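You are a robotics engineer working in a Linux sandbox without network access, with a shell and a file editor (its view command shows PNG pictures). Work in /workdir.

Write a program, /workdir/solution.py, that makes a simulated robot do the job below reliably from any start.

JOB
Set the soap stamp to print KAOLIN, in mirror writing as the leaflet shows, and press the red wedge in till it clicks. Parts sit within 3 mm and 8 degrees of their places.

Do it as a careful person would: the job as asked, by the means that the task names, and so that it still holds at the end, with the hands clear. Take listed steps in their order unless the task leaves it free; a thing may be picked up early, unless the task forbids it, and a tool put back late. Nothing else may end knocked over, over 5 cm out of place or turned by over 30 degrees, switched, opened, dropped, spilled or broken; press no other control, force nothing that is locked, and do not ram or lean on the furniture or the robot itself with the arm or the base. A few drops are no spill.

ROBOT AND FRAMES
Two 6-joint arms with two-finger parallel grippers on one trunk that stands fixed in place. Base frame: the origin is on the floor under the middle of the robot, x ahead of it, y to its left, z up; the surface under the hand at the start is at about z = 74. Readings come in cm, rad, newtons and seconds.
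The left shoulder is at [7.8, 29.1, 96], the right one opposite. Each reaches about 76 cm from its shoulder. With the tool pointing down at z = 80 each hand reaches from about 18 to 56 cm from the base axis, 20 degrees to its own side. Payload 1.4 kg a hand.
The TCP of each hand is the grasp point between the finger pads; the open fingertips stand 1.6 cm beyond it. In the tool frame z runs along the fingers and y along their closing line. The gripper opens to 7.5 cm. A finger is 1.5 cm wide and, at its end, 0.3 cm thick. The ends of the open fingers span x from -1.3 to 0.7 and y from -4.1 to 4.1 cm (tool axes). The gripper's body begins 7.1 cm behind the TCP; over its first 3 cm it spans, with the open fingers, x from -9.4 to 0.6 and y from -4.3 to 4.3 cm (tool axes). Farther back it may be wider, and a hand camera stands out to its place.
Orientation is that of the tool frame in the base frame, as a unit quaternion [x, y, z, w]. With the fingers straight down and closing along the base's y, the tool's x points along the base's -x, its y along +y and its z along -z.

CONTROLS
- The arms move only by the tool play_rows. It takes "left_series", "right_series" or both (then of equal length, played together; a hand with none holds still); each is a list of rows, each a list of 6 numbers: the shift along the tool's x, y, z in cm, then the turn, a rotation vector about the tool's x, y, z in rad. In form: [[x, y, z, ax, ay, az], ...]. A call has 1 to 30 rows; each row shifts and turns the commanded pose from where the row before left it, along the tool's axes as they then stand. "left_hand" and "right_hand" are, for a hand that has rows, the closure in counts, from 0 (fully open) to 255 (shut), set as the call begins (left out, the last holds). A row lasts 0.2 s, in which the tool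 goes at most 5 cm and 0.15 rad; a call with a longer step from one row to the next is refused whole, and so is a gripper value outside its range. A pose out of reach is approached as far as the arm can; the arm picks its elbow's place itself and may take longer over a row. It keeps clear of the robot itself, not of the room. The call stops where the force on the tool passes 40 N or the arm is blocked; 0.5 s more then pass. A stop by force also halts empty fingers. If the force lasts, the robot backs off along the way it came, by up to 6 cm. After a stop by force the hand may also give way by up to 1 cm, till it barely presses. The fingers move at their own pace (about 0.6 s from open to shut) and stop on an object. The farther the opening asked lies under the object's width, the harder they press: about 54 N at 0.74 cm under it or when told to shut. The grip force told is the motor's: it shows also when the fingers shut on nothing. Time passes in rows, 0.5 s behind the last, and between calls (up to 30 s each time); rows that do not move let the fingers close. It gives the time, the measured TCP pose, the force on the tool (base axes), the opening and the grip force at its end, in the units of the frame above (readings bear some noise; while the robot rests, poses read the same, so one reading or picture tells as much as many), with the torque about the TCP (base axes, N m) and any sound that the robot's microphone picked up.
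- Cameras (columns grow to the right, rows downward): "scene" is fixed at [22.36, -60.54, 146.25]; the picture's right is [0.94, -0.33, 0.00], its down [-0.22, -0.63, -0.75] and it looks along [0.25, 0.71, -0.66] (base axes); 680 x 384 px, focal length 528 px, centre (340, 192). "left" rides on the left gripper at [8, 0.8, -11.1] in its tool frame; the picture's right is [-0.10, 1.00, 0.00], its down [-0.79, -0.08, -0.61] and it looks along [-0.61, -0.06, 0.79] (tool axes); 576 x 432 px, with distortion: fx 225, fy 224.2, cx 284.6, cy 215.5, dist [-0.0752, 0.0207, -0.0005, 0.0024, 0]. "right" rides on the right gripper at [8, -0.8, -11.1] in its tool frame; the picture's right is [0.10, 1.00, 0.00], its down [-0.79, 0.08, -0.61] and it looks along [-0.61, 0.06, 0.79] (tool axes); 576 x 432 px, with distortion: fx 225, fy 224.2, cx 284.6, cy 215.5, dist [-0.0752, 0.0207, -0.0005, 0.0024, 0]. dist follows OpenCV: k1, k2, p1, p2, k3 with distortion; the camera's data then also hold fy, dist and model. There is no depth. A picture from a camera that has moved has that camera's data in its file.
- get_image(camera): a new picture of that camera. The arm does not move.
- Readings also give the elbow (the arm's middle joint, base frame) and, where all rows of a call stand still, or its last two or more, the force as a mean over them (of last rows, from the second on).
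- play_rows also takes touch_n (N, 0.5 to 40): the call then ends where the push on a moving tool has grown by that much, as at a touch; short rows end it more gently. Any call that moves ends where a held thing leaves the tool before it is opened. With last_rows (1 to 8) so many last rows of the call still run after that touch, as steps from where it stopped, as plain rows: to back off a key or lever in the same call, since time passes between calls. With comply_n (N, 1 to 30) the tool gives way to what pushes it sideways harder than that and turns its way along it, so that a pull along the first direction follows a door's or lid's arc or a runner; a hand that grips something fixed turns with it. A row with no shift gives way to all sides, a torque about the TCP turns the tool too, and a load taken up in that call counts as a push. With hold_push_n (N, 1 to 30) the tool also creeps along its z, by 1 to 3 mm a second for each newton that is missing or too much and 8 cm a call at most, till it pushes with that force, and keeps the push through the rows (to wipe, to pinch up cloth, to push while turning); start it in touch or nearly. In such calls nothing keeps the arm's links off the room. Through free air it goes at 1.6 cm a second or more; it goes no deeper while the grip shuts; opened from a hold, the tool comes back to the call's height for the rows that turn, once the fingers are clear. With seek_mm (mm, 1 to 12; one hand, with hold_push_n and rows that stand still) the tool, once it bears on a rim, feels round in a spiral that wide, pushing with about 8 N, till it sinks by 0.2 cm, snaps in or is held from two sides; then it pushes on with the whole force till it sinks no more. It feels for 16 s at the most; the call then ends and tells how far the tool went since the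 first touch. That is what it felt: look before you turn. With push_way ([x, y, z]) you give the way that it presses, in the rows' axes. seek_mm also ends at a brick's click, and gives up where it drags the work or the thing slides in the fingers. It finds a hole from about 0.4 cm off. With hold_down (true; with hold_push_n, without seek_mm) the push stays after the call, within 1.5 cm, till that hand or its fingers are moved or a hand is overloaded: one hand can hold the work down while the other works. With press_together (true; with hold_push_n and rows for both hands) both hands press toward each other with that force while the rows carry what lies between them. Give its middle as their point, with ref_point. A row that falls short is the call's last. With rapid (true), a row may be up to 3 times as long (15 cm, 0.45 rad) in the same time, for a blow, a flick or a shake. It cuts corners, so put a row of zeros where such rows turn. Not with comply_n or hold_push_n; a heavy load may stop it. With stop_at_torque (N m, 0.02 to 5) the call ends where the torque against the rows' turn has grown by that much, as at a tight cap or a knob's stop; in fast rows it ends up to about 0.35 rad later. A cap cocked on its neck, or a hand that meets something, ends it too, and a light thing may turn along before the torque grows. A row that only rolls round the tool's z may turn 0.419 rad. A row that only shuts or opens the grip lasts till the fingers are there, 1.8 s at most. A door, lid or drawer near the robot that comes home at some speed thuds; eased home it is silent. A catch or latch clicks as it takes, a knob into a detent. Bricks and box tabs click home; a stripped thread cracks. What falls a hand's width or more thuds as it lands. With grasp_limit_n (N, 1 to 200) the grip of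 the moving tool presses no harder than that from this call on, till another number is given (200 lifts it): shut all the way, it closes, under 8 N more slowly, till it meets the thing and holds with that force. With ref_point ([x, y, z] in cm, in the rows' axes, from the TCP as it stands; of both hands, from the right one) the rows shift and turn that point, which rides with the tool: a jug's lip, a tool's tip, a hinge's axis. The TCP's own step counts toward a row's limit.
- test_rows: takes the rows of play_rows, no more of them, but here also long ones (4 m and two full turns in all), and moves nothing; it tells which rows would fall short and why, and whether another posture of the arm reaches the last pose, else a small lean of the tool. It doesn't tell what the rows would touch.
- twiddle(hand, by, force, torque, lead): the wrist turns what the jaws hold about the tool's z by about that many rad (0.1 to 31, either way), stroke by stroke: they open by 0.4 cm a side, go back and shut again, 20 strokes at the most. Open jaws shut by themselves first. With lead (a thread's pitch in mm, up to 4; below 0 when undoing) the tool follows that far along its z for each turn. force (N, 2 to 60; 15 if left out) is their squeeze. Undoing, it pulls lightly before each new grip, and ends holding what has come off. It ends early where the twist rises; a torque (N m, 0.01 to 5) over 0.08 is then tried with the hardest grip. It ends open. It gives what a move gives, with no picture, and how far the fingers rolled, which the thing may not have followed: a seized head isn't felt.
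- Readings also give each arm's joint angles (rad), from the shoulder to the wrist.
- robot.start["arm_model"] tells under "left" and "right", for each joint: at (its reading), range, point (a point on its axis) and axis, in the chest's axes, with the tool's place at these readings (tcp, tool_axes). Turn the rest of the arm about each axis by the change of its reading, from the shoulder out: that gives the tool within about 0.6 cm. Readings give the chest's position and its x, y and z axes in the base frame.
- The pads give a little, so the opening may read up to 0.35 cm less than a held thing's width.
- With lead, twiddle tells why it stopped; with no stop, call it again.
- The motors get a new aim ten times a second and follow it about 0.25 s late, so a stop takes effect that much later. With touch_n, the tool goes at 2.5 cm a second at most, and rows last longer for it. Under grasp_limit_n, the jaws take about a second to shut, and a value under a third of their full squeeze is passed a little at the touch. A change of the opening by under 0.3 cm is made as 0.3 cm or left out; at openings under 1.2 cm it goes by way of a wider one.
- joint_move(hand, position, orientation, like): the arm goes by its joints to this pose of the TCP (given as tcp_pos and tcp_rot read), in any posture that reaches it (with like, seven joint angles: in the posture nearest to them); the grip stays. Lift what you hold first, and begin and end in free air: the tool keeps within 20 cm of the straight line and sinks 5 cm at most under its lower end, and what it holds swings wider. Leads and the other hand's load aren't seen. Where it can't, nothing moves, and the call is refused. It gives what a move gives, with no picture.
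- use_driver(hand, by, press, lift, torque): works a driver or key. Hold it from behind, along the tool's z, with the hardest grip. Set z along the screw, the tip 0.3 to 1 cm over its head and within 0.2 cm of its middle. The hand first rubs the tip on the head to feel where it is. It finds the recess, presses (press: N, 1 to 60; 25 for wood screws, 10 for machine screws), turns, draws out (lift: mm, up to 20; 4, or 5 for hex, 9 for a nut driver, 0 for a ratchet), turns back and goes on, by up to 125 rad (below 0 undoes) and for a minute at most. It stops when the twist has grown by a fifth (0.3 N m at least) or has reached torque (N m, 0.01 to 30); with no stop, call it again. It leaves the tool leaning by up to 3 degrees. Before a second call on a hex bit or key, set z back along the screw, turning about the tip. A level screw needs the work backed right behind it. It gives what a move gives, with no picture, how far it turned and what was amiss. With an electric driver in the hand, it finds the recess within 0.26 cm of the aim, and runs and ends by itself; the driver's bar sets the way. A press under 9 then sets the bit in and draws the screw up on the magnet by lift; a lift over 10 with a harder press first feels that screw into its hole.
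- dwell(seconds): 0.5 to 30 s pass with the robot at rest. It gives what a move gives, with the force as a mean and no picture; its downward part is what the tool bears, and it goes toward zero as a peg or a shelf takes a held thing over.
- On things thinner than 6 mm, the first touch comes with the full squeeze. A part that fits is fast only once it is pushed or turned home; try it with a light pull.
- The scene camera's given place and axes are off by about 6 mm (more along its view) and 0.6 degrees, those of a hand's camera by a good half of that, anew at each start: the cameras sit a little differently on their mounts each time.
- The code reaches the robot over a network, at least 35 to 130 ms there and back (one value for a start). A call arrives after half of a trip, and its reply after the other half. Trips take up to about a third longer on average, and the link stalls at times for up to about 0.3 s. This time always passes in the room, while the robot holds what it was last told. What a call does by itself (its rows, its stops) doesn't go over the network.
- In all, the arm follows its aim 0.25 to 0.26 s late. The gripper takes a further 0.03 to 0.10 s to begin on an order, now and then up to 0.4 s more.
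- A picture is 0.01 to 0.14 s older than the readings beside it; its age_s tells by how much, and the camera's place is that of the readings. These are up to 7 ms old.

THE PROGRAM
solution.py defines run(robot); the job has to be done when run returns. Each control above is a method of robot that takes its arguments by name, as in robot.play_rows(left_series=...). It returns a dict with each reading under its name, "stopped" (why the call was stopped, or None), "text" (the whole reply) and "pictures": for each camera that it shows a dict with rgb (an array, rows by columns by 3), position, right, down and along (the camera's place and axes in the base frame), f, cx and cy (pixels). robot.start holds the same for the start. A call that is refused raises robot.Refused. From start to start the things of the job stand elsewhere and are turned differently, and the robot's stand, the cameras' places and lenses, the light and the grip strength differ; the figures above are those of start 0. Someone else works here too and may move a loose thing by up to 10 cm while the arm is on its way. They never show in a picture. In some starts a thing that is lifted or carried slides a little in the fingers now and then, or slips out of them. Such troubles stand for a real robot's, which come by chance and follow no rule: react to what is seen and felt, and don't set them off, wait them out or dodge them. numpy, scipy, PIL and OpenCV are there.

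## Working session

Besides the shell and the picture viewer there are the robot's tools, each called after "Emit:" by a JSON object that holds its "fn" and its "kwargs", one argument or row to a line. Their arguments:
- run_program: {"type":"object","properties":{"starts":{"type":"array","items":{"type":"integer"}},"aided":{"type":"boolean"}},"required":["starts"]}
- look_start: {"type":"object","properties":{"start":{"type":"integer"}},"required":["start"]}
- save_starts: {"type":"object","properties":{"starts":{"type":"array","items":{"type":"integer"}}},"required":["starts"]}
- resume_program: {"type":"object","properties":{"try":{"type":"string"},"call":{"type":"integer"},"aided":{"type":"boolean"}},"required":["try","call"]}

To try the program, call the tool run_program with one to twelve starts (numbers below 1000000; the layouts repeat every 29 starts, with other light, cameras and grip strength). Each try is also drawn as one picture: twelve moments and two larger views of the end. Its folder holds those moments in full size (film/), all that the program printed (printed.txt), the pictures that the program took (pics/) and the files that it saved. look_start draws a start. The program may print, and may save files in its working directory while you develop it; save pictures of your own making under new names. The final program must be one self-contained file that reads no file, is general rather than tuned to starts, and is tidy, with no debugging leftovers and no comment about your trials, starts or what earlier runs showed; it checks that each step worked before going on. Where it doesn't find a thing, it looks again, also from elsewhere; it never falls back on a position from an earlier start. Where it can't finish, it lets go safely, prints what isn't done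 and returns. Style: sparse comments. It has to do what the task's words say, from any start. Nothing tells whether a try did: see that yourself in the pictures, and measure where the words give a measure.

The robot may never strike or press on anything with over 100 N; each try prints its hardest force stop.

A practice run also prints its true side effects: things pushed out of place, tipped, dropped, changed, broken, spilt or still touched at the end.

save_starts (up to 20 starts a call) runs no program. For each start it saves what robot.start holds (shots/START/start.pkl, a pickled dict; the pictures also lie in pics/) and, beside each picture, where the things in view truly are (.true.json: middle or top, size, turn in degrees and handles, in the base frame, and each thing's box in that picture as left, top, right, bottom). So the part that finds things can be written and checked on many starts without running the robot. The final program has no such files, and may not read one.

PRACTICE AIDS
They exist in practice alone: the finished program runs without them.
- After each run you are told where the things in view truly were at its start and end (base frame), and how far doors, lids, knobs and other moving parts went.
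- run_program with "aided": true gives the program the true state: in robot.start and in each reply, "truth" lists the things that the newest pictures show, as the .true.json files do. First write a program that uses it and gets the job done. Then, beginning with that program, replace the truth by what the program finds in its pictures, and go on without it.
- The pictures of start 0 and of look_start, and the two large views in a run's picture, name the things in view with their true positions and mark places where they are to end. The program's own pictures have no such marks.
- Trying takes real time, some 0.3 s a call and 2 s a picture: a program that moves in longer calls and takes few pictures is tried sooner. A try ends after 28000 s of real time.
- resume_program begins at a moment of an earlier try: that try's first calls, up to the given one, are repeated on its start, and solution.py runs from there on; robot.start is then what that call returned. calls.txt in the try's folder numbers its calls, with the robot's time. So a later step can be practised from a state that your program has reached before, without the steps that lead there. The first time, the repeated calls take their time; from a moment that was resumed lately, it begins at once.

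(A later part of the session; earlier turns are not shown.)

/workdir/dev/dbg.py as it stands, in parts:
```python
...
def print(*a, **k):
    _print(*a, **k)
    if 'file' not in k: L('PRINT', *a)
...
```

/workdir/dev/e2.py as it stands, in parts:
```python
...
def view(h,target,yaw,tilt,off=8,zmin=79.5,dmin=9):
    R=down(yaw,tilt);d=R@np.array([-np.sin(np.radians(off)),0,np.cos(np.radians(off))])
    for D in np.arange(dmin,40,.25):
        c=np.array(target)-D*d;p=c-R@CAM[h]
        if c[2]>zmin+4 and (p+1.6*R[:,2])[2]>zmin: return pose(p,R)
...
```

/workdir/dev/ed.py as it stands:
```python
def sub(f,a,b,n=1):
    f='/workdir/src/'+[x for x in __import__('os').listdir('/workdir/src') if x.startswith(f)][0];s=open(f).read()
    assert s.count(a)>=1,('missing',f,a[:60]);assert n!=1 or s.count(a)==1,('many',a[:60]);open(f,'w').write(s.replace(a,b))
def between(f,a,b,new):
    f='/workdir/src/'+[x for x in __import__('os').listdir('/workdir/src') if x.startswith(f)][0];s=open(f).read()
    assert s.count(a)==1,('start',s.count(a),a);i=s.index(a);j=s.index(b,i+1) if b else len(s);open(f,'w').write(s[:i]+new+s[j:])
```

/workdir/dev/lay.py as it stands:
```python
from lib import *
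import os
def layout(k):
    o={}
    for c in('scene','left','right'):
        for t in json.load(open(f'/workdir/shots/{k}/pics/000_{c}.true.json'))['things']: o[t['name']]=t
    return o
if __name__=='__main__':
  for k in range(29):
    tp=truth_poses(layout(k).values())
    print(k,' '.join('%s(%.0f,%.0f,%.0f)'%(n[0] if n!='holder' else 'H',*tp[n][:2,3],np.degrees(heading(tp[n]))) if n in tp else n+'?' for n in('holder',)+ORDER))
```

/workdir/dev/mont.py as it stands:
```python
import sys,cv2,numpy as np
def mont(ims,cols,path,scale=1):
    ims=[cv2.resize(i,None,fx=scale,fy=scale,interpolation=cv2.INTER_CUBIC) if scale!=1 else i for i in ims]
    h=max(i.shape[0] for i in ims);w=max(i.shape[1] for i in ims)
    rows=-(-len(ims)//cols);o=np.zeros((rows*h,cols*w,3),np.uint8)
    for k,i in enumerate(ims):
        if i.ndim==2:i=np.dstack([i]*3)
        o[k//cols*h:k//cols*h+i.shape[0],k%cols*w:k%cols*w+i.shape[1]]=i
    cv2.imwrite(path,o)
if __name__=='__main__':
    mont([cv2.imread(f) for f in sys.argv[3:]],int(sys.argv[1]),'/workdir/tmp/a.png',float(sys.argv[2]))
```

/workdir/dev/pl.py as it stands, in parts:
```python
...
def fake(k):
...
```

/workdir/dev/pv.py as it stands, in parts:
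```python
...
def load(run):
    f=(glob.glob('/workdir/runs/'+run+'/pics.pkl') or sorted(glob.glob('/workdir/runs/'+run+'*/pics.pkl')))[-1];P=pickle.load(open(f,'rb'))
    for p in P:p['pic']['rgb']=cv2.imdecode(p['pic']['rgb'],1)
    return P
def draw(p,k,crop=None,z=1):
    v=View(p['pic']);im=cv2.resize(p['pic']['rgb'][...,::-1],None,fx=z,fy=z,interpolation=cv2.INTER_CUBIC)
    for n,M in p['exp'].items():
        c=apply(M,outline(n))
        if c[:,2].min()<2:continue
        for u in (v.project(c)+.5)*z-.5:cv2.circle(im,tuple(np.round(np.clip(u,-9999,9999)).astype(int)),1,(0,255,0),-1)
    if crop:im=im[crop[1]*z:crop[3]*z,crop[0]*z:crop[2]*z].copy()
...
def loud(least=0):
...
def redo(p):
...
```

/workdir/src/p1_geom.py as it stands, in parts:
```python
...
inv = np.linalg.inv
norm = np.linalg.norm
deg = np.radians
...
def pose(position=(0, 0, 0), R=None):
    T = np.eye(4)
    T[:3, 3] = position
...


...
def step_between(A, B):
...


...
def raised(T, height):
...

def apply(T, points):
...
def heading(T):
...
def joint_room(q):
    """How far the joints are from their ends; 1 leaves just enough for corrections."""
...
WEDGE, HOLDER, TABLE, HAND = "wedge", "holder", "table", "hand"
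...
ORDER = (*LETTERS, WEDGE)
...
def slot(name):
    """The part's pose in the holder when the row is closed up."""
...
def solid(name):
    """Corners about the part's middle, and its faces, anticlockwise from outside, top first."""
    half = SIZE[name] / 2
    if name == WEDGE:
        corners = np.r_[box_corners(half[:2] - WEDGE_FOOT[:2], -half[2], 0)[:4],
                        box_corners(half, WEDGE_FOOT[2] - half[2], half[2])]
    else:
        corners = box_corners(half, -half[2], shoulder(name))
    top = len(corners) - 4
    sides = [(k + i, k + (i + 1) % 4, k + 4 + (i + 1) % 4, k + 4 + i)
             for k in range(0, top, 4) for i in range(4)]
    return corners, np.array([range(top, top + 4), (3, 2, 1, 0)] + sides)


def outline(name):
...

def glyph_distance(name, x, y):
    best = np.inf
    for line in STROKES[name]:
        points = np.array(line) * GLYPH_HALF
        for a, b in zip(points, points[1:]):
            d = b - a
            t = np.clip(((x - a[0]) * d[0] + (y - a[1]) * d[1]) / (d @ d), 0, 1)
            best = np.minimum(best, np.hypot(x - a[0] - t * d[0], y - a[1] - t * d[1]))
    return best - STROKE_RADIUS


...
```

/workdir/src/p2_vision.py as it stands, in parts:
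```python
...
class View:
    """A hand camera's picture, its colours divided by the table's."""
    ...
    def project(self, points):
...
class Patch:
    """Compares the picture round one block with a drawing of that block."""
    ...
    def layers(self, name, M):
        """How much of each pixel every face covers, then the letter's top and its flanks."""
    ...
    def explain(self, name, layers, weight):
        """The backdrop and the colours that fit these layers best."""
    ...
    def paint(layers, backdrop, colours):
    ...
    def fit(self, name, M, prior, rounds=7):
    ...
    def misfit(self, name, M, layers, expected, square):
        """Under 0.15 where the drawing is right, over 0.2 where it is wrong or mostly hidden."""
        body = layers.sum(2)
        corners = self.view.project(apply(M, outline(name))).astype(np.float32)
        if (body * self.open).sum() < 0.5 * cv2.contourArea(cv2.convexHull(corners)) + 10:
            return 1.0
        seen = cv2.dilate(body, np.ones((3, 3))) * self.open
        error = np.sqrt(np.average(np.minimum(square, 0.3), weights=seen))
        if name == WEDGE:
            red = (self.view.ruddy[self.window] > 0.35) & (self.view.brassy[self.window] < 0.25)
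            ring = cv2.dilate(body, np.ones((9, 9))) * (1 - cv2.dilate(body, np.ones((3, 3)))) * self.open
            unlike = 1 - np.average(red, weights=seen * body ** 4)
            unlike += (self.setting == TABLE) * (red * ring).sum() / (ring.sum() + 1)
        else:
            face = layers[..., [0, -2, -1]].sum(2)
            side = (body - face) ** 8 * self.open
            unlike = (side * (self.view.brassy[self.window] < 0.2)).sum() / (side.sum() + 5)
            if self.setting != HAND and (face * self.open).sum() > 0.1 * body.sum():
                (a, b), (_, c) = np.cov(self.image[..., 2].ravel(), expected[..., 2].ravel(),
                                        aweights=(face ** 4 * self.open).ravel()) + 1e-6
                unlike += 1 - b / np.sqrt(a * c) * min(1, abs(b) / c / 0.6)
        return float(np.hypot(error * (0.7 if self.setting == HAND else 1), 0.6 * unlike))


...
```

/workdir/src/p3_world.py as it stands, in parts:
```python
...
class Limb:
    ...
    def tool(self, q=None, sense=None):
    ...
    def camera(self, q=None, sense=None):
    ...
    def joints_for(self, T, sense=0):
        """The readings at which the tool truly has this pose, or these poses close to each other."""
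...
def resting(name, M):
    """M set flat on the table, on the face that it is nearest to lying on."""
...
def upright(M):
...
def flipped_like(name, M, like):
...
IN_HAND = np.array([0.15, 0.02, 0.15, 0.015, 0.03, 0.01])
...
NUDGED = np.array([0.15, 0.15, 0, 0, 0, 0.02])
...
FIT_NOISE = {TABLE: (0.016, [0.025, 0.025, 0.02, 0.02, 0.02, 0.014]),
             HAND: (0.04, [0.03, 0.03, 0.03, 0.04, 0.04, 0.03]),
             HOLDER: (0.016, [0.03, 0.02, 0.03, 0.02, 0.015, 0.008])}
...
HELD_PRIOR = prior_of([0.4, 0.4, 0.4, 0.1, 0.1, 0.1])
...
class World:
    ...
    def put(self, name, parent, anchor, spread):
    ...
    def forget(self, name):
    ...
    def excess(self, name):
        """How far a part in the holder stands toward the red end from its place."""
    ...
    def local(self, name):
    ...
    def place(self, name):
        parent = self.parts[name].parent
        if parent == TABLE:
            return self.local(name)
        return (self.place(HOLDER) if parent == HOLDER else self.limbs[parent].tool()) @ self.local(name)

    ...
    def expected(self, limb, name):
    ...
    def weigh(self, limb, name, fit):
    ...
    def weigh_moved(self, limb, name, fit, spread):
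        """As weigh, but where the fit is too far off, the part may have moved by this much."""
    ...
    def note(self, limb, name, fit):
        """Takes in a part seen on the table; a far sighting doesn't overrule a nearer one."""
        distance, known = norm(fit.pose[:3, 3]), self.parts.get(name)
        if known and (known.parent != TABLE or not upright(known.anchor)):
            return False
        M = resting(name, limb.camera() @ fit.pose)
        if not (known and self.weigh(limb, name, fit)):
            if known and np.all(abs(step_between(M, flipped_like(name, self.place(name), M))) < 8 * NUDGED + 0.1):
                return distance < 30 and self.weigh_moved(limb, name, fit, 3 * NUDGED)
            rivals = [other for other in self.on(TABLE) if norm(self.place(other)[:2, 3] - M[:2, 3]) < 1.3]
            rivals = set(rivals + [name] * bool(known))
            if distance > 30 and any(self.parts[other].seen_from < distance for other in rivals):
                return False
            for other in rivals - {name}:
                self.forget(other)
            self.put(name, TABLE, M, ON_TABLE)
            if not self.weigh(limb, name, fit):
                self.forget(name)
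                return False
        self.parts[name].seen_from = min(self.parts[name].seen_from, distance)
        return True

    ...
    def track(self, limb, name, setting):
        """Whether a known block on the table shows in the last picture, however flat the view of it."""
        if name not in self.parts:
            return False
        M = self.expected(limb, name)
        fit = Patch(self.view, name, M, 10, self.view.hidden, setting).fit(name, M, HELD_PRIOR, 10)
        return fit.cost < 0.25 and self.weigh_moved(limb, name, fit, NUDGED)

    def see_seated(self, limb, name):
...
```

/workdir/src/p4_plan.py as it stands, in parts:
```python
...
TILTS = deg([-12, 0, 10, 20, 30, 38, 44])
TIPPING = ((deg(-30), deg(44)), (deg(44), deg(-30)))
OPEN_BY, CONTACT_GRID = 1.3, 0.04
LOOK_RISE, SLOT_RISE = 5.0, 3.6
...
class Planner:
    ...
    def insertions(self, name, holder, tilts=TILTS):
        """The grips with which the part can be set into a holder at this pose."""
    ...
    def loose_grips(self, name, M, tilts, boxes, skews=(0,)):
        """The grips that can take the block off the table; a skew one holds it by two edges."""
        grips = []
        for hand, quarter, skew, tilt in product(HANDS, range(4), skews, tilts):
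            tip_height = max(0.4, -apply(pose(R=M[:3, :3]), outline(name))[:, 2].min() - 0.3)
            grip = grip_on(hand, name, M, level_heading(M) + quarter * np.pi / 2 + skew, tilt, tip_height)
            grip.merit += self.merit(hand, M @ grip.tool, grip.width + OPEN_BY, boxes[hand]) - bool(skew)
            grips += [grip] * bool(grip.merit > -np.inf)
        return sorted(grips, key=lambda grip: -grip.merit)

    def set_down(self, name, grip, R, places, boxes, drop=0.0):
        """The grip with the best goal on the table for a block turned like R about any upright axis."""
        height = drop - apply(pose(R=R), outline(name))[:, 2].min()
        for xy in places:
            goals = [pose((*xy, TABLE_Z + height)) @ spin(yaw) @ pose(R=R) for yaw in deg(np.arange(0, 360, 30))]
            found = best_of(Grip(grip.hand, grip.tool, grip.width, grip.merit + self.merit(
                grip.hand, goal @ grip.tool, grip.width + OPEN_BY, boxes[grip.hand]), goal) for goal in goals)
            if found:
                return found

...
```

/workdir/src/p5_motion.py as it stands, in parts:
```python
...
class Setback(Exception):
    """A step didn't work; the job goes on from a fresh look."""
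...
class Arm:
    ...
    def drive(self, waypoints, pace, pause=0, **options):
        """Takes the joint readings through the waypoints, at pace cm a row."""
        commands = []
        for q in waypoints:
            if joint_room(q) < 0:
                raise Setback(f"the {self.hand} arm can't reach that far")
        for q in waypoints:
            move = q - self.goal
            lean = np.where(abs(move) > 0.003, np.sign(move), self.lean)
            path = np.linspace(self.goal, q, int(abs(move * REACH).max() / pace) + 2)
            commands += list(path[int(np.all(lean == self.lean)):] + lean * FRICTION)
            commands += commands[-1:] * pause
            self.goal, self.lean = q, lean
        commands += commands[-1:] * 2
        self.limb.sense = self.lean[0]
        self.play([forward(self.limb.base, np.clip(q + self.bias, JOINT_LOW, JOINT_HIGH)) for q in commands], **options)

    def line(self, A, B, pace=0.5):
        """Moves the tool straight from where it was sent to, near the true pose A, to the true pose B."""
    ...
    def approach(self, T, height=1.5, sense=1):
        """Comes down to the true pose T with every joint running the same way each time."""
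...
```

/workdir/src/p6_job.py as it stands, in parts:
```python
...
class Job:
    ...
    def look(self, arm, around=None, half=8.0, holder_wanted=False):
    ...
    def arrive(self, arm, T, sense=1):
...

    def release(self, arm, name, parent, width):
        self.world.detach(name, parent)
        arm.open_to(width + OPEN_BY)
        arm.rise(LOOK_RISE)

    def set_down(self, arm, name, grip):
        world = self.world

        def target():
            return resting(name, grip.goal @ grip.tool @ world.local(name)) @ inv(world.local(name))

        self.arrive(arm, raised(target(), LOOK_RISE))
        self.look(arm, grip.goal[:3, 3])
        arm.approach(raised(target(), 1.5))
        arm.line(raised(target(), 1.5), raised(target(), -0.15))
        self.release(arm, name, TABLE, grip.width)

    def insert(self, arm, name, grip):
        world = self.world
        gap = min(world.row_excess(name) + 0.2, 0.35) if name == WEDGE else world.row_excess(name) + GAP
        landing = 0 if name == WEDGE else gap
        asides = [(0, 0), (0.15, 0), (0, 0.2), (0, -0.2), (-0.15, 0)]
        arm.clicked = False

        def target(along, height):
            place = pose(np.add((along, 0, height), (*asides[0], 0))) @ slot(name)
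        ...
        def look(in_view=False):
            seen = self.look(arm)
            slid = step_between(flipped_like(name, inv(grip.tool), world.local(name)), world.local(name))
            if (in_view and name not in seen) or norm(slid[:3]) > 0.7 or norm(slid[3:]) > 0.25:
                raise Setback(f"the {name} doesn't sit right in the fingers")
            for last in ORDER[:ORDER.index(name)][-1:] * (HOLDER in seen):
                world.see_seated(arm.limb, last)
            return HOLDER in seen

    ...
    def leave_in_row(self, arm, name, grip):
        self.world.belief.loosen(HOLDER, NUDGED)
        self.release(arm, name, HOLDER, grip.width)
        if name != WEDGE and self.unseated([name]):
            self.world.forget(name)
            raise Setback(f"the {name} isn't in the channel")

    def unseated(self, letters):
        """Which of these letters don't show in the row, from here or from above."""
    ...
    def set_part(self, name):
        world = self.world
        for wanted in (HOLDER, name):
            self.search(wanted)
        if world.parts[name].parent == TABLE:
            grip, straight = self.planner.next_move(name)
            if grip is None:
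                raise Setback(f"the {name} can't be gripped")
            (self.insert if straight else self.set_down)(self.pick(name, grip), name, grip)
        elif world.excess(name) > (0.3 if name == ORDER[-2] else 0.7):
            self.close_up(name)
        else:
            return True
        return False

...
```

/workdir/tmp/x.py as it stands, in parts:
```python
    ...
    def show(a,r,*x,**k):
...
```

View /workdir/tmp/a.png

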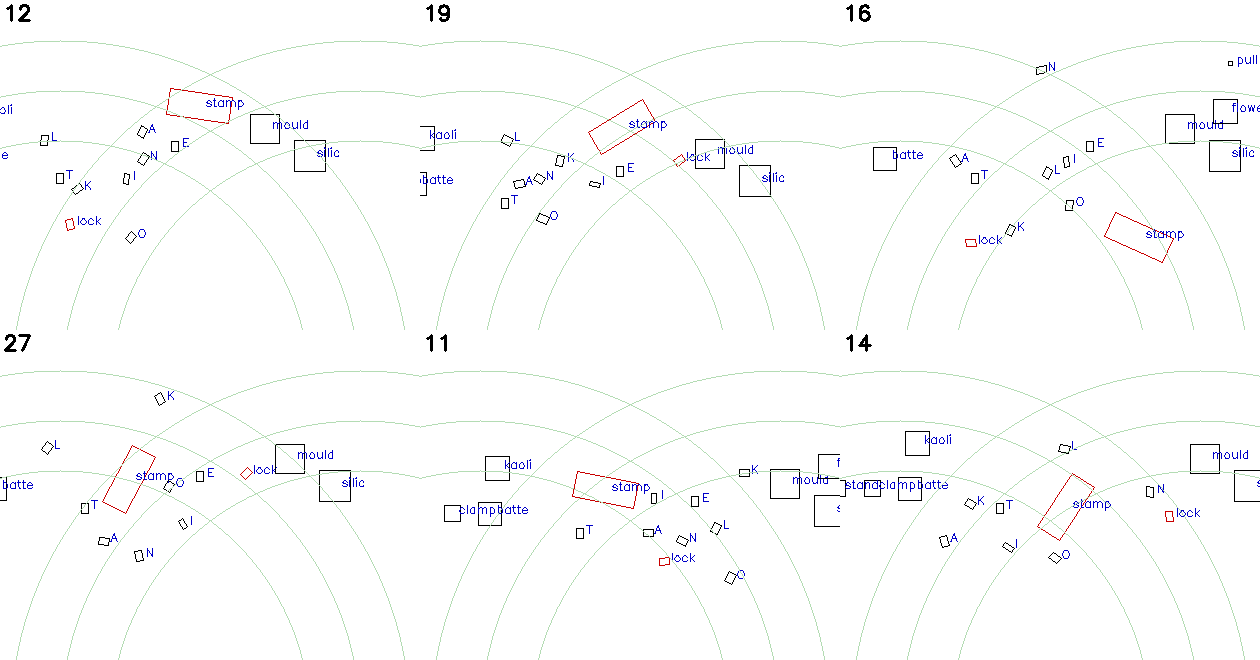

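```bash
cd /workdir && grep -n "" runs/029_start11/log.txt | sed -n '58,140p' | grep -v "stops so far\|approach" | cut -c1-190; python3 - <<'E'
import sys;sys.path.insert(0,'dev')
from pv import *
P=load('029_start11')
last=None
for k,p in enumerate(P):
    t=p['truth'].get('L')
    if t and (t['centre'],t['tilt'])!=last:print(k,t['centre'],t['yaw'],t['tilt'],end=' | ');last=(t['centre'],t['tilt'])
E
```

```text
58:  177   seated N False [0.05 0.  ] TRUE [-0.06 -0.08  0.  ] yaw 0 tilt 0
60:  181   pic 22 l Ih I:0.10 h:0.00  grip [-0.06 -0.04 -0.9 ] rel [0.62 0.04 1.17] [ 0. -0.  0.] TRUE [ 0.68 -0.11  1.2 ] yaw 2 tilt 2
61:  181   seated N False [0.05 0.  ] TRUE [-0.06 -0.08  0.  ] yaw 0 tilt 0
62:  182   line [ 0.  -0.  -1.1] err [-0.    0.    0.04] F [0.7, -1.6, 1.5]
63:  184   line [ 0.2  1.  -0.1] err [ 0.   -0.28  0.13] F [0.9, 0.0, -0.9]
64:  188   line [0. 0. 5.] err [-0.03 -0.   -0.02] F [-0.7, -0.4, -1.3]
65:  188   pic 23 l h h:0.01 
66:  188   seated I True [0.   0.01] TRUE [ 0.05 -0.02  0.  ] yaw 1 tilt 0
67:  188 PLAN L call 85 stage [ 37. -12.] up 1.0>1.0 right tilt 10 merit 13.4 at [ 43.79 -16.78] q [0.31 0.74 1.68 0.6  0.12 0.72]
69:  202   pic 24 r ELh h:0.16 
71:  207   pic 25 r   
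72:  207   track L True 
73:  209   line [ 0.  0. -2.] err [-0.03  0.03 -0.06] F [0.5, -0.3, 1.3]
74:  211   squeeze 1.34 22.6
75:  214   TEXT 95 play_rows ['stopped in row 11 (right hand): the held thing left the tool; the commanded pose is now the measured one']
76:  214 PRINT Setback: the right arm stopped: stopped in row 11 (right hand): the held thing left the tool; the commanded pose is now the measured one
77:  218  inspect [ 43.71 -17.22] (30,)
79:  228   pic 26 r EKOhw h:0.25 
80:  228  inspect [ 43.21 -19.22] (19, 0, 6.0)
82:  239   pic 27 r h h:0.13 
83:  239  inspect [ 42.21 -18.47] (19, 1.7, 6.0)
85:  248   pic 28 r   
86:  248  inspect [ 42.21 -18.47] (19, -1.7, 6.0)
88:  261   pic 29 r L  
89:  261 PLAN L call 112 stage [ 34. -12.] up 1.0>1.0 right tilt 10 merit 13.4 at [ 42.32 -18.69] q [ 0.32  0.68  1.8   0.55 -0.11 -0.77]
91:  274   pic 30 r   
92:  274   track L False 
93:  274 PRINT Setback: the L isn't where it was
94:  274  inspect [ 42.51 -18.32] (30,)
96:  281   pic 31 r AEKhw h:0.09 
97:  281  inspect [ 42.26 -18.82] (19, 0, 6.0)
99:  288   pic 32 r h h:0.10 
100:  288  inspect [ 42.26 -18.57] (19, 1.7, 6.0)
102:  298   pic 33 r   
103:  298  inspect [ 42.26 -18.57] (19, -1.7, 6.0)
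105:  310   pic 34 r L  
106:  310 PLAN L call 130 stage [ 37. -12.] up 1.0>1.0 right tilt 20 merit 13.8 at [ 42.34 -18.76] q [ 0.26  0.6   1.95  0.37 -0.26 -0.85]
108:  324   pic 35 r h h:0.00 
109:  324   track L False 
110:  324 PRINT Setback: the L isn't where it was
111:  324  inspect [ 42.53 -18.34] (30,)
113:  330   pic 36 r AEKO  
114:  330  inspect [ 42.78 -19.09] (19, 0, 6.0)
116:  340   pic 37 r h h:0.12 
117:  340  inspect [ 42.03 -18.59] (19, 1.7, 6.0)
119:  349   pic 38 r   
120:  349  inspect [ 42.03 -18.59] (19, -1.7, 6.0)
122:  362   pic 39 r L  
123:  362 PLAN L call 148 stage [43.  3.] up 1.0>1.0 right tilt 0 merit 14.5 at [ 42.1  -18.18] q [0.24 0.78 1.62 0.74 0.01 0.69]
125:  370   pic 40 r Eh h:0.22 
126:  370   track L False 
127:  370 PRINT Setback: the L isn't where it was
128:  370  inspect [ 42.47 -18.37] (30,)
130:  377   pic 41 r AEOhw h:0.09 L:0.14! 
131:  377  inspect [ 42.47 -18.62] (19, 0, 6.0)
133:  384   pic 42 r h h:0.11 
134:  384  inspect [ 42.22 -18.62] (19, 1.7, 6.0)
136:  394   pic 43 r  L:0.17! 
137:  394  inspect [ 42.22 -18.62] (19, -1.7, 6.0)
139:  408   pic 44 r L  
140:  408 PLAN L call 165 stage [37.  0.] up 1.0>1.0 right tilt 20 merit 15.5 at [ 42.27 -18.82] q [ 0.27  0.59  1.96  0.36 -0.25 -0.82]
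0 [44.3, -17.2, 75.2] -115.0 0 | 26 [42.7, -19.1, 74.7] 58.0 90 | 59 [43.2, -15.2, 80.1] 92.0 4 | 60 [49.5, -18.0, 74.7] 60.0 90 | 
```

```bash
cd /workdir && grep -n "" runs/029_start11/log.txt | sed -n '165,250p' | grep -v "stops so far\|approach\|inspect" | cut -c1-190; cat > tmp/t.py <<'E'
import sys;sys.path.insert(0,'dev')
from pv import *
P=load('029_start11');ims=[]
for k in (27,28,29,30,59,60,64,75):
    p=P[k];t=p['truth']['L']['centre'];v=View(p['pic']);u=v.project(apply(inv(p['camera']),t)).astype(int)
    u=np.clip(u,50,(520,380));im=draw(p,k,(u[0]-50,u[1]-45,u[0]+50,u[1]+45),4);ims.append(im)
mont(ims,4,'tmp/a.png',.8)
E
python3 tmp/t.py
```

```text
165:  480   pic 52 r   
166:  480   track L False L:0.13! L:0.13!
167:  480 PRINT Setback: the L isn't where it was
168:  482   line [0. 0. 3.] err [ 0.12 -0.    0.23] F [-0.5, -0.4, -1.9]
171:  489   pic 53 r AEKhw h:0.09 L:0.21! 
174:  497   pic 54 r   
177:  507   pic 55 r   
180:  519   pic 56 r  h:0.15! h:0.15! L:0.11! 
181:  519   FALLEN L True [ 42.37 -18.75  74.7 ] z [-0.47 -0.88 -0.  ] x [ 0. -0. -1.] TRUE [42.7, -19.1, 74.7] 58.0 90
182:  519 PLAN L call 207 stage [ 43. -15.] up -0.0>1.0 right tilt 44 merit 4.4 at [ 42.03 -19.38] q [ 0.1   0.54  2.28 -0.15 -0.61 -0.84]
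184:  534   pic 57 r   
185:  534   track L True 
187:  539   pic 58 r   
188:  539   track L True 
189:  542   line [ 0.  0. -2.] err [-0.09  0.2   0.  ] F [-0.7, 0.7, 0.8]
190:  543   squeeze 1.94 21.6
191:  547   line [0. 0. 5.] err [0.27 0.28 0.41] F [-0.9, 0.2, -2.0]
193:  559   pic 59 r ELw L:0.06  grip [ 0.04  0.03 -1.26]
194:  564   TEXT 222 play_rows ['the right forearm leant on something, up to 13 N']
196:  566   TEXT 223 play_rows ['the right forearm leant on something, up to 25 N']
197:  566   line [ 0.   0.  -1.7] err [ 4.4  -0.09  3.63] F [-3.1, 0.5, 5.8]
198:  567   TEXT 224 play_rows ['the right forearm leant on something, up to 25 N']
199:  571   TEXT 225 play_rows ['the right forearm leant on something, up to 24 N']
200:  571   line [0. 0. 5.] err [-0.24  0.06  0.06] F [2.1, -0.9, -0.1]
202:  573   TEXT 226 play_rows ['the right forearm leant on something, up to 5 N']
203:  573   line [0. 0. 3.] err [-0.95  0.08 -0.87] F [0.0, 0.0, -2.0]
205:  582   pic 60 r K  
208:  591   pic 61 r EK  
211:  598   pic 62 r   
214:  606   pic 63 r AEO  
217:  619   pic 64 r AThw h:0.11 
218:  619 PLAN L call 242 stage [37.  3.] up 1.0>1.0 right tilt 38 merit 15.9 at [ 47.55 -15.69] q [ 0.18  0.82  1.6   0.62 -0.65 -1.4 ]
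220:  634   pic 65 r   
221:  634   track L False 
222:  634 PRINT Setback: the L isn't where it was
225:  644   pic 66 r AEKhw h:0.09 L:0.19! 
228:  651   pic 67 r Eh h:0.16 
231:  660   pic 68 r EK  
234:  674   pic 69 r EL L:0.22 
235:  674 PLAN L call 260 stage [40.  3.] up 1.0>1.0 right tilt 20 merit 17.1 at [ 48.8  -17.61] q [ 0.26  0.77  1.64  0.42 -0.15 -0.46]
237:  686   pic 70 r EK  
238:  686   track L False 
239:  686 PRINT Setback: the L isn't where it was
242:  693   pic 71 r EKOhw h:0.29 
245:  703   pic 72 r Eh h:0.14 L:0.19! 
248:  710   pic 73 r E  
```

View /workdir/tmp/a.png

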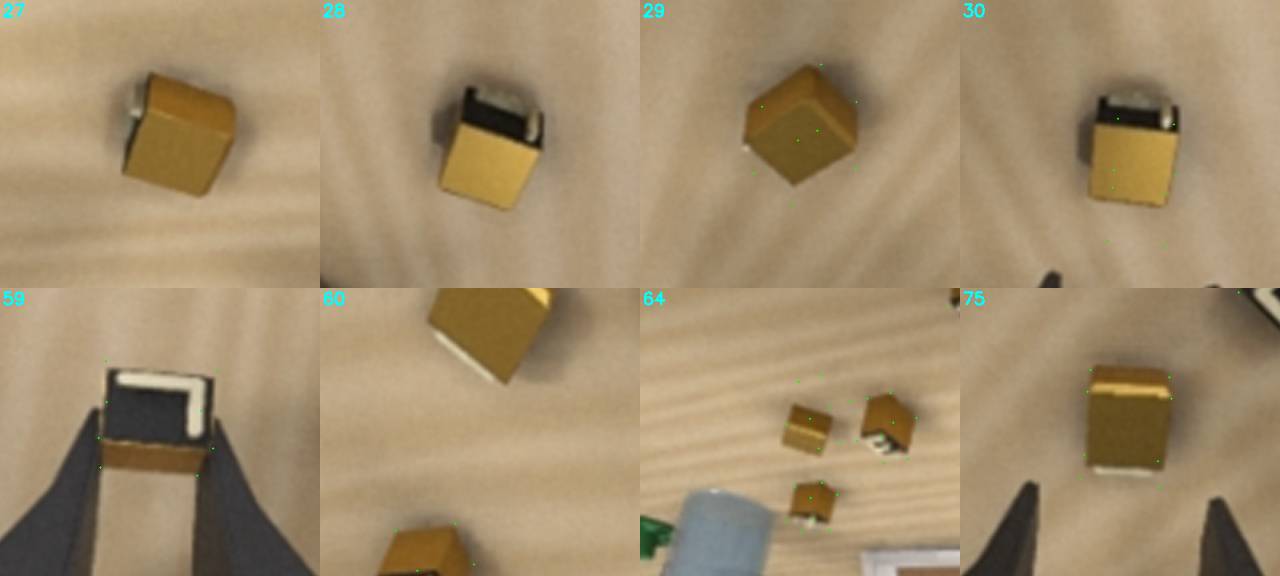

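```bash
cd /workdir && cat > tmp/t.py <<'E'
import sys;sys.path.insert(0,'dev')
from pv import *
import lib,solution as S
rec=[]
ident=S.identify
def idn(view,M,prior,mask,hints=()):
    r=ident(view,M,prior,mask,hints)
    if r and r[0]!=WEDGE:
        n,f=r;pt=Patch(view,n,f.pose,7,mask);lay=pt.layers(n,f.pose);face=lay[...,[0,-2,-1]].sum(2)**4*pt.open
        im=pt.image;w=face+1e-9
        br=np.average(view.brassy[pt.window]>.25,weights=w)
        xy=(CUR['camera']@f.pose)[:2,3];t=CUR['truth'].get(n)
        ok=bool(t) and t['tilt']<10 and norm(xy-t['centre'][:2])<2.5
        rec.append((ok,br,f.cost,norm(f.pose[:3,3]),face.sum(),np.degrees(np.arccos((CUR['camera']@f.pose)[2,2])),RUN,K,n))
    return r
S.identify=idn
for RUN in ('029_start11','029_start19','029_start8','029_start3','027_start1','027_start5'):
  P=load(RUN)
  for K,CUR in enumerate(P):
    if CUR['area'] is not None:redo(CUR)
good=np.array([r[1:6] for r in rec if r[0]]);print(len(good),np.percentile(good,[50,90,99,100],axis=0))
for r in rec:
    if not r[0] or r[1]>.25:print(r[0],np.array(r[1:6]),r[6:])
E
head -20 dev/lib.py; python3 tmp/t.py
```

```text
import glob,pickle,sys,time,json
sys.path.insert(0,'/workdir/dev')
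from mont import mont
for _f in sorted(glob.glob('/workdir/src/p*.py')): exec(compile(open(_f).read(),_f,'exec'))
np.set_printoptions(precision=3,suppress=True,linewidth=170)
def short(n): return 'wedge' if 'wedge' in n else 'holder' if n=='stamp holder' else n.split()[1].upper() if n.startswith('letter') else None
def truth_poses(tr):
    o={}
    for t in tr or []:
        n=short(t['name'])
        if n:o[n]=pose([*t['centre'][:2],74 if n=='holder' else 74+SIZE[n][2]/2])@spin(deg(t['yaw']))
    return o
def show(im): return np.clip(im*np.array([185,155,110.]),0,255).astype(np.uint8)[...,::-1]
def pics(pat):
    for f in sorted(glob.glob('/workdir/runs/'+pat+'/log.pkl')):
        for i,l in enumerate(pickle.load(open(f,'rb'))['pics']):
            if l['cam']!='scene': l['run']=f.split('/')[-2];l['i']=i;yield l
def tcp(st,h): return pose(st[h+'_tcp_pos'],Rotation.from_quat(st[h+'_tcp_rot']).as_matrix())
def starts():
    for k in range(29): yield k,pickle.load(open(f'/workdir/shots/{k}/start.pkl','rb'))Traceback (most recent call last):
  File "/workdir/tmp/t.py", line 21, in <module>
    good=np.array([r[1:6] for r in rec if r[0]]);print(len(good),np.percentile(good,[50,90,99,100],axis=0))
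                                                                 ~~~~~~~~~~~~~^^^^^^^^^^^^^^^^^^^^^^^^^^^^
    return _quantile_unchecked(
        a, q, axis, out, overwrite_input, method, keepdims, weights)
    return _ureduce(a,
                    func=_quantile_ureduce_func,
    ...<5 lines>...
                    overwrite_input=overwrite_input,
                    method=method)
    r = func(a, **kwargs)
    result = _quantile(arr,
                       quantiles=q,
    ...<2 lines>...
                       out=out,
                       weights=wgt)
    slices_having_nans = np.isnan(arr[-1, ...])
                                  ~~~^^^^^^^^^
IndexError: index -1 is out of bounds for axis 0 with size 0
```

```bash
cd /workdir && sed -i 's/import lib,solution as S/import lib as S/' tmp/t.py && python3 tmp/t.py
```

```text
408 [[  0.064   0.077  34.094 127.192   0.999]
 [  0.193   0.109  43.016 333.107   2.223]
 [  0.311   0.149  46.327 658.231   3.306]
 [  0.418   0.178  46.973 827.016   4.35 ]]
False [  0.725   0.106  18.893 339.354   3.881] ('029_start11', 29, 'L')
False [  0.727   0.11   18.561 346.052   2.126] ('029_start11', 34, 'L')
False [  0.714   0.11   18.623 350.042   4.804] ('029_start11', 39, 'L')
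False [  0.618   0.143  29.988 126.633  18.217] ('029_start11', 41, 'L')
False [  0.634   0.173  19.025 347.84   17.716] ('029_start11', 43, 'L')
False [  0.719   0.105  18.843 343.371   5.076] ('029_start11', 44, 'L')
False [  0.699   0.104  18.65  359.418   5.173] ('029_start11', 49, 'L')
False [  0.571   0.106  18.036 407.299   7.642] ('029_start11', 50, 'L')
False [  0.548   0.175  18.764 366.551   2.15 ] ('029_start11', 51, 'L')
False [  0.617   0.206  28.602 144.988   7.708] ('029_start11', 53, 'L')
False [  0.698   0.106  24.397 174.591   7.889] ('029_start11', 56, 'L')
False [  0.589   0.193  30.212 130.091   9.989] ('029_start11', 66, 'L')
False [  0.746   0.217  18.318 323.814   5.783] ('029_start11', 69, 'L')
False [  0.737   0.192  18.433 349.371   9.728] ('029_start11', 72, 'L')
False [ 0.03   0.085 39.828 58.998  0.96 ] ('029_start19', 0, 'N')
False [ 0.074  0.109 44.234 40.454  1.657] ('029_start19', 0, 'L')
False [ 0.076  0.07  34.834 91.427  1.487] ('029_start19', 2, 'O')
False [ 0.044  0.1   38.362 64.015  3.571] ('029_start19', 2, 'N')
False [ 0.145  0.084 37.626 65.816  4.111] ('029_start19', 2, 'A')
False [ 0.064  0.124 44.978 68.409  1.943] ('029_start19', 3, 'L')
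False [ 0.104  0.105 38.231 98.046  1.725] ('029_start19', 3, 'N')
False [ 0.056  0.083 38.261 90.511  1.251] ('029_start8', 1, 'K')
True [ 0.334  0.109 45.797 20.113  1.237] ('029_start8', 3, 'I')
True [ 0.312  0.11  36.848 47.916  1.755] ('029_start8', 4, 'I')
True [ 0.28   0.106 38.157 61.863  1.586] ('029_start8', 5, 'A')
True [ 0.252  0.065 41.42  35.652  1.292] ('029_start3', 3, 'I')
True [ 0.265  0.076 43.481 24.609  3.052] ('027_start1', 3, 'I')
True [ 0.268  0.072 34.54  62.746  1.188] ('027_start1', 4, 'I')
True [ 0.288  0.077 44.952 44.617  0.549] ('027_start1', 5, 'I')
True [ 0.315  0.079 46.316 19.411  1.465] ('027_start1', 7, 'I')
True [ 0.251  0.091 44.79  58.449  3.785] ('027_start1', 9, 'N')
True [ 0.32   0.086 46.79  43.942  0.87 ] ('027_start1', 9, 'I')
True [ 0.258  0.107 40.793 41.62   0.937] ('027_start1', 15, 'E')
False [  0.647   0.188  30.099 116.097   6.184] ('027_start1', 26, 'L')
True [ 0.257  0.093 42.724 36.828  3.282] ('027_start1', 33, 'A')
True [ 0.287  0.115 46.4   36.491  4.35 ] ('027_start5', 1, 'K')
True [ 0.418  0.103 37.507 42.96   1.844] ('027_start5', 1, 'I')
True [ 0.283  0.098 39.792 61.632  1.423] ('027_start5', 4, 'K')
True [ 0.291  0.102 35.715 55.672  0.669] ('027_start5', 7, 'I')
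True [ 0.251  0.105 43.896 37.916  2.429] ('027_start5', 7, 'O')
```

```bash
cd /workdir && cat > tmp/e.py <<'E'
import sys; sys.path.insert(0,'dev')
from ed import *
between('p2','        if name == WEDGE:\n            red = (self.view.ruddy','        return float(np.hypot(error','''        brassy = self.view.brassy[self.window]
        if name == WEDGE:
            red = (self.view.ruddy[self.window] > 0.35) & (brassy < 0.25)
            sheen = (brassy < -0.1) & (self.image[..., 1] < 0.6) & (self.setting == HAND)
            ring = cv2.dilate(body, np.ones((9, 9))) * (1 - cv2.dilate(body, np.ones((3, 3)))) * self.open
            unlike = 1 - np.average(red | sheen, weights=seen * body ** 4)
            unlike += (self.setting == TABLE) * (red * ring).sum() / (ring.sum() + 1)
        else:
            face = layers[..., [0, -2, -1]].sum(2)
            side, top = (body - face) ** 8 * self.open, face ** 4 * self.open
            unlike = (side * (brassy < 0.2)).sum() / (side.sum() + 5)
            if self.setting != HAND and (face * self.open).sum() > 0.1 * body.sum():
                (a, b), (_, c) = np.cov(self.image[..., 2].ravel(), expected[..., 2].ravel(), aweights=top.ravel()) + 1e-6
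                unlike += 1 - b / np.sqrt(a * c) * min(1, abs(b) / c / 0.6)
                unlike += 1.5 * max(np.average(brassy > 0.25, weights=top) - 0.3, 0)
''')
sub('p3','''        M = resting(name, limb.camera() @ fit.pose)
        if not (known and self.weigh(limb, name, fit)):
            if known and np.all(abs(step_between(M, flipped_like(name, self.place(name), M))) < 8 * NUDGED + 0.1):
''','''        M = resting(name, limb.camera() @ fit.pose)
        if known:
            M = flipped_like(name, M, self.place(name))
        if not (known and self.weigh(limb, name, fit)):
            if known and np.all(abs(step_between(M, self.place(name))) < 8 * NUDGED + 0.1):
''')
between('p6','    def set_down(self, arm, name, grip):','    def insert(','''    def set_down(self, arm, name, grip):
        world = self.world

        def target():
            T = grip.goal @ grip.tool
            return raised(T, lowest(name, grip.goal) - lowest(name, T @ world.local(name)))

        self.arrive(arm, raised(target(), LOOK_RISE))
        self.look(arm, grip.goal[:3, 3])
        if self.has_slid(name, grip):
            raise Setback(f"the {name} has slid in the fingers")
        arm.approach(raised(target(), 1.5))
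        arm.line(raised(target(), 1.5), raised(target(), -0.15))
        self.release(arm, name, TABLE, grip.width)

''')
sub('p6','''    def release(self, arm''','''    def has_slid(self, name, grip):
        held = self.world.local(name)
        slid = step_between(flipped_like(name, inv(grip.tool), held), held)
        return norm(slid[:3]) > 0.7 or norm(slid[3:]) > 0.25

    def release(self, arm''')
sub('p6','''            slid = step_between(flipped_like(name, inv(grip.tool), world.local(name)), world.local(name))
            if (in_view and name not in seen) or norm(slid[:3]) > 0.7 or norm(slid[3:]) > 0.25:
''','''            if (in_view and name not in seen) or self.has_slid(name, grip):
''')
sub('p6','''        if name != WEDGE and self.unseated([name]):
            self.world.forget(name)
            raise Setback(f"the {name} isn't in the channel")
''','')
sub('p6','''        elif world.excess(name) > (0.3''','''        elif name != WEDGE and self.unseated([name]):
            world.forget(name)
            raise Setback(f"the {name} isn't in the channel")
        elif world.excess(name) > (0.3''')
sub('p1','''def glyph_distance(''','''def lowest(name, M):
    return apply(M, solid(name)[0])[:, 2].min()


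def glyph_distance(''')
sub('p4','''max(0.4, -apply(pose(R=M[:3, :3]), outline(name))[:, 2].min() - 0.3)''','''max(0.4, M[2, 3] - lowest(name, M) - 0.3)''')
sub('p4','''height = drop - apply(pose(R=R), outline(name))[:, 2].min()''','''height = drop - lowest(name, pose(R=R))''')
sub('p4','TIPPING = ((deg(-30), deg(44)), (deg(44), deg(-30)))','TIPPING = deg([(44, -36), (-34, 46), (44, -30), (-30, 44)])')
sub('p5',"        for q in waypoints:\n            if joint_room(q) < 0:\n                raise Setback(f\"the {self.hand} arm can't reach that far\")\n","        if joint_room(np.array(waypoints)) < 0:\n            raise Setback(f\"the {self.hand} arm can't reach that far\")\n")
E
python3 tmp/e.py; cat > tmp/t.py <<'E'
import sys;sys.path.insert(0,'dev')
from pv import *
P=load('029_start11')
for k in (29,34,50,51,64,69):print(k,redo(P[k])[1])
p=P[75];w,s=redo(p);limb=w.limbs[p['hand']];M=w.expected(limb,'L');print(w.place('L'),p['truth']['L'],limb.tool()[:3,3])
pt=Patch(w.view,'L',M,10,w.view.hidden,HAND);f=pt.fit('L',M,HELD_PRIOR,10);print(f.cost,step_between(M,f.pose))
loud();print(w.track(limb,'L',HAND))
P=load('029_start8')
for k in (66,87):w,s=redo(P[k]);print(s,w.belief[WEDGE])
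E
python3 tmp/t.py;  grep -n "" runs/029_start11/log.txt | sed -n '250,262p' | cut -c1-190
```

```text
29 set()
34 set()
50 {'holder', 'E'}
51 {'holder', 'E'}
64 {'wedge', 'A', 'T', 'holder'}
69 {'E'}
[[ -0.      0.809   0.588  49.407]
 [  0.      0.588  -0.809 -17.84 ]
 [ -1.     -0.      0.     74.7  ]
 [  0.      0.      0.      1.   ]] {'name': 'letter l block', 'centre': [49.5, -18.0, 74.7], 'size': [1.4, 2.0, 2.4], 'yaw': 60.0, 'tilt': 90, 'foot_top_z': [74.0, 75.4]} [ 49.153 -17.573  80.998]
0.10101603716611862 [ 0.362  0.063  0.003 -0.036  0.157  0.017]
    ['L'] chi 33 [-0.272 -0.057 -0.002  0.037 -0.171 -0.018] sd [0.272 0.462 0.476 0.102 0.031 0.024]
    ['L'] chi 33 [-0.272 -0.057 -0.002  0.037 -0.171 -0.018] sd [0.273 0.485 0.499 0.104 0.031 0.024]
False
    ['wedge'] chi 1 [ 0.259  0.007  0.05  -0.013  0.008 -0.004] sd [0.498 0.058 0.389 0.043 0.054 0.033]
{'wedge'} [-0.112  0.006 -0.024  0.001  0.003 -0.001]
    ['wedge'] chi 1 [0.165 0.01  0.093 0.005 0.012 0.004] sd [0.495 0.06  0.397 0.043 0.054 0.033]
{'wedge'} [-0.042  0.006  0.019 -0.     0.005  0.   ]
250:  723   approach [-0.03  0.01  0.02] bias [-4  4 -6  0  0 -7]
251:  723   pic 74 r E  
252:  723   FALLEN L True [ 49.41 -17.84  74.7 ] z [ 0.59 -0.81  0.  ] x [-0.  0. -1.] TRUE [49.5, -18.0, 74.7] 60.0 90
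253:  723 PLAN L call 277 stage [37.  3.] up 0.0>0.0 right tilt 0 merit 13.6 at [ 49.22 -17.59] q [0.19 0.99 1.26 0.91 0.01 1.12]
254:  733   approach [-0.03 -0.04 -0.02] bias [-3  3 -5 -2 -1 -9]
255:  733   pic 75 r E  
256:  733   track L False L:0.10! L:0.10!
257:  733 PRINT Setback: the L isn't where it was
258:  733 PRINT Not done: the wedge, and the letters L O A K
259:  739 PRINT calls 282 pics 76 time 738.6 cpu 57
```

```bash
cd /workdir && cat > tmp/e.py <<'E'
import sys; sys.path.insert(0,'dev')
from ed import *
sub('p3','''        parent = self.parts[name].parent
        kind = int(name == HOLDER)
        ranging, spread = FIT_NOISE[HOLDER if kind else TABLE if parent == TABLE else HAND]
''','''        standing = self.parts[name].parent == TABLE and upright(self.parts[name].anchor)
        kind = int(name == HOLDER)
        ranging, spread = FIT_NOISE[HOLDER if kind else TABLE if standing else HAND]
''')
E
python3 tmp/e.py; cat > tmp/t.py <<'E'
import sys;sys.path.insert(0,'dev')
from pv import *
P=load('029_start19');loud(8);ims=[]
for k,st in ((16,TABLE),(18,TABLE),(20,TABLE),(21,HAND)):
    p=P[k];w,s=redo(p);limb=w.limbs[p['hand']];n='I';M=w.expected(limb,n);print(k,s,w.place(n)[:3,3],p['truth'][n]['centre'],np.degrees(heading(w.place(n))),p['truth'][n]['yaw'])
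    pt=Patch(w.view,n,M,10,w.view.hidden,st);f=pt.fit(n,M,HELD_PRIOR,10);print(f.cost,step_between(M,f.pose))
    print(w.track(limb,n,st),w.place(n)[:3,3])
    lay=pt.layers(n,f.pose);bd,col,us=pt.explain(n,lay,pt.open)
    ims+=[cv2.resize(show(x*1.3),(240,240),interpolation=cv2.INTER_CUBIC) for x in (pt.image,pt.paint(lay,bd,col))]
mont(ims,4,'tmp/a.png',1)
E
python3 tmp/t.py
```

```text
16 {'holder'} [46.957  6.544 75.206] [47.1, 7.0, 75.2] 168.5209699206653 168.0
0.38863699206822844 [0.072 0.04  0.303 0.003 0.163 0.015]
False [46.957  6.544 75.206]
18 {'holder'} [46.994  6.571 75.2  ] [47.1, 7.0, 75.2] 168.03740956535472 168.0
0.36210187014767964 [ 0.075  0.053  0.274  0.014  0.179 -0.006]
False [46.994  6.571 75.2  ]
    ['I'] chi 14 [ 0.397 -0.083  0.057 -0.031 -0.009  0.026] sd [0.245 0.102 0.175 0.023 0.022 0.031]
20 {'holder', 'I'} [47.069  6.536 75.203] [47.1, 7.0, 75.2] 167.68253467215942 168.0
0.05999454598383804 [ 0.043 -0.022  0.07   0.013  0.018  0.007]
True [47.08   6.533 75.203]
21 {'holder'} [47.078  6.534 75.203] [47.1, 7.0, 75.2] 167.67636004206437 168.0
0.055208995938301086 [ 0.087  0.015  0.281  0.032  0.024 -0.041]
    ['I'] chi 28 [ 0.061 -0.029 -0.213 -0.033 -0.02   0.047] sd [0.236 0.081 0.127 0.022 0.022 0.027]
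    ['I'] chi 14 [ 0.061 -0.029 -0.213 -0.033 -0.02   0.047] sd [0.279 0.17  0.128 0.022 0.022 0.033]
True [47.381  6.467 75.205]
```

View /workdir/tmp/a.png

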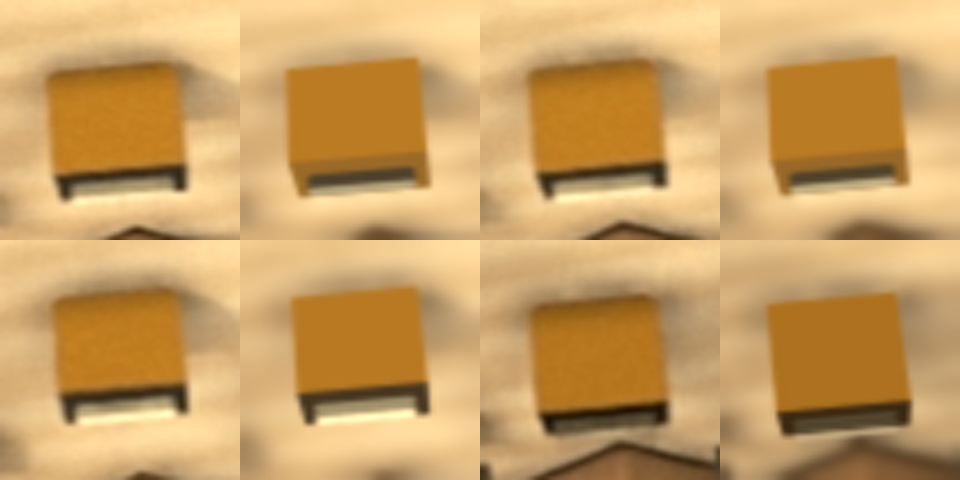

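```bash
cd /workdir && cat > tmp/e.py <<'E'
import sys; sys.path.insert(0,'dev')
from ed import *
sub('p3','''        M = self.expected(limb, name)
        fit = Patch(self.view, name, M, 10, self.view.hidden, setting).fit(name, M, HELD_PRIOR, 10)
        return fit.cost < 0.25 and self.weigh_moved(limb, name, fit, NUDGED)
''','''        patch = Patch(self.view, name, self.expected(limb, name), 12, self.view.hidden, setting)
        fits = [patch.fit(name, inv(limb.camera()) @ raised(self.place(name), height), HELD_PRIOR, 10)
                for height in (0, -0.35, 0.35)]
        fit = min(fits, key=lambda fit: fit.cost)
        return fit.cost < 0.25 and self.weigh_moved(limb, name, fit, NUDGED)
''')
E
python3 tmp/e.py; python3 tmp/t.py | grep -A1 "^True\|^False" | grep "^True\|^False"; cat > tmp/t.py <<'E'
import sys;sys.path.insert(0,'dev')
from pl import *
for k in range(29):
    w=fake(k);p=Planner(w);H=w.place(HOLDER);o=[]
    for n in ORDER:w.put(n,HOLDER,slot(n),IN_HAND)
    for n in ORDER:
        I=p.insertions(n,H);best=[]
        for g in I:
            T=H@slot(n)@g.tool;r=joint_room(w.limbs[g.hand].joints_for(np.array([raised(T,h) for h in (0,5)])))
            best.append((round(np.degrees(np.arccos(-T[2,2]))),r))
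        o.append('%s/%s'%(min([t for t,r in best],default='-'),min([t for t,r in best if r>1.8],default='-')))
    print(k,' '.join(o))
E
python3 tmp/t.py
```

```text
True [47.313  6.423 75.209]
True [47.323  6.454 75.203]
True [47.08   6.533 75.203]
True [47.381  6.467 75.205]
0 0/0 0/0 0/0 0/0 0/0 0/0 12/12
1 0/0 0/0 0/0 0/0 0/0 0/0 0/0
2 0/0 0/0 0/0 0/0 0/0 0/0 0/0
3 0/0 0/0 0/0 0/0 0/0 0/0 0/0
4 0/10 10/10 10/10 10/20 20/20 20/20 20/30
5 0/0 0/0 0/0 0/0 0/0 0/12 12/12
6 0/0 0/0 0/0 0/0 0/0 0/0 0/0
7 10/20 10/10 10/10 0/10 0/0 0/0 0/0
8 0/0 0/0 0/0 0/0 0/0 0/0 0/0
9 0/0 0/0 0/0 0/0 0/0 0/0 0/0
10 0/0 0/0 0/0 0/0 0/0 0/0 0/0
11 0/12 0/12 0/12 12/38 12/38 12/30 12/30
12 -/- -/- -/- -/- -/- -/- -/-
13 0/0 0/0 0/0 0/0 0/0 0/0 0/0
14 0/0 0/10 0/10 0/20 10/20 12/20 20/30
15 0/0 0/0 0/0 0/0 0/0 0/0 0/0
16 0/0 0/0 0/0 0/0 0/0 0/0 0/0
17 0/0 0/0 0/0 0/0 0/0 0/0 0/0
18 0/0 0/0 0/0 0/0 0/0 0/0 0/0
19 44/- 38/44 38/44 38/38 30/38 30/30 30/30
20 0/0 0/0 0/0 0/0 0/0 0/0 0/0
21 0/0 0/0 0/0 0/0 0/0 0/0 0/0
22 0/0 0/0 0/0 0/0 0/0 0/0 0/0
23 0/0 0/0 0/10 0/10 0/10 0/0 0/0
24 0/0 0/0 0/0 0/0 0/0 0/0 0/0
25 0/0 0/0 0/0 0/0 0/0 0/0 0/0
26 20/30 20/20 20/20 10/20 10/10 10/10 0/10
27 20/20 20/20 10/20 10/10 10/10 0/10 0/0
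28 0/0 0/0 0/0 0/0 0/0 0/0 0/0
```

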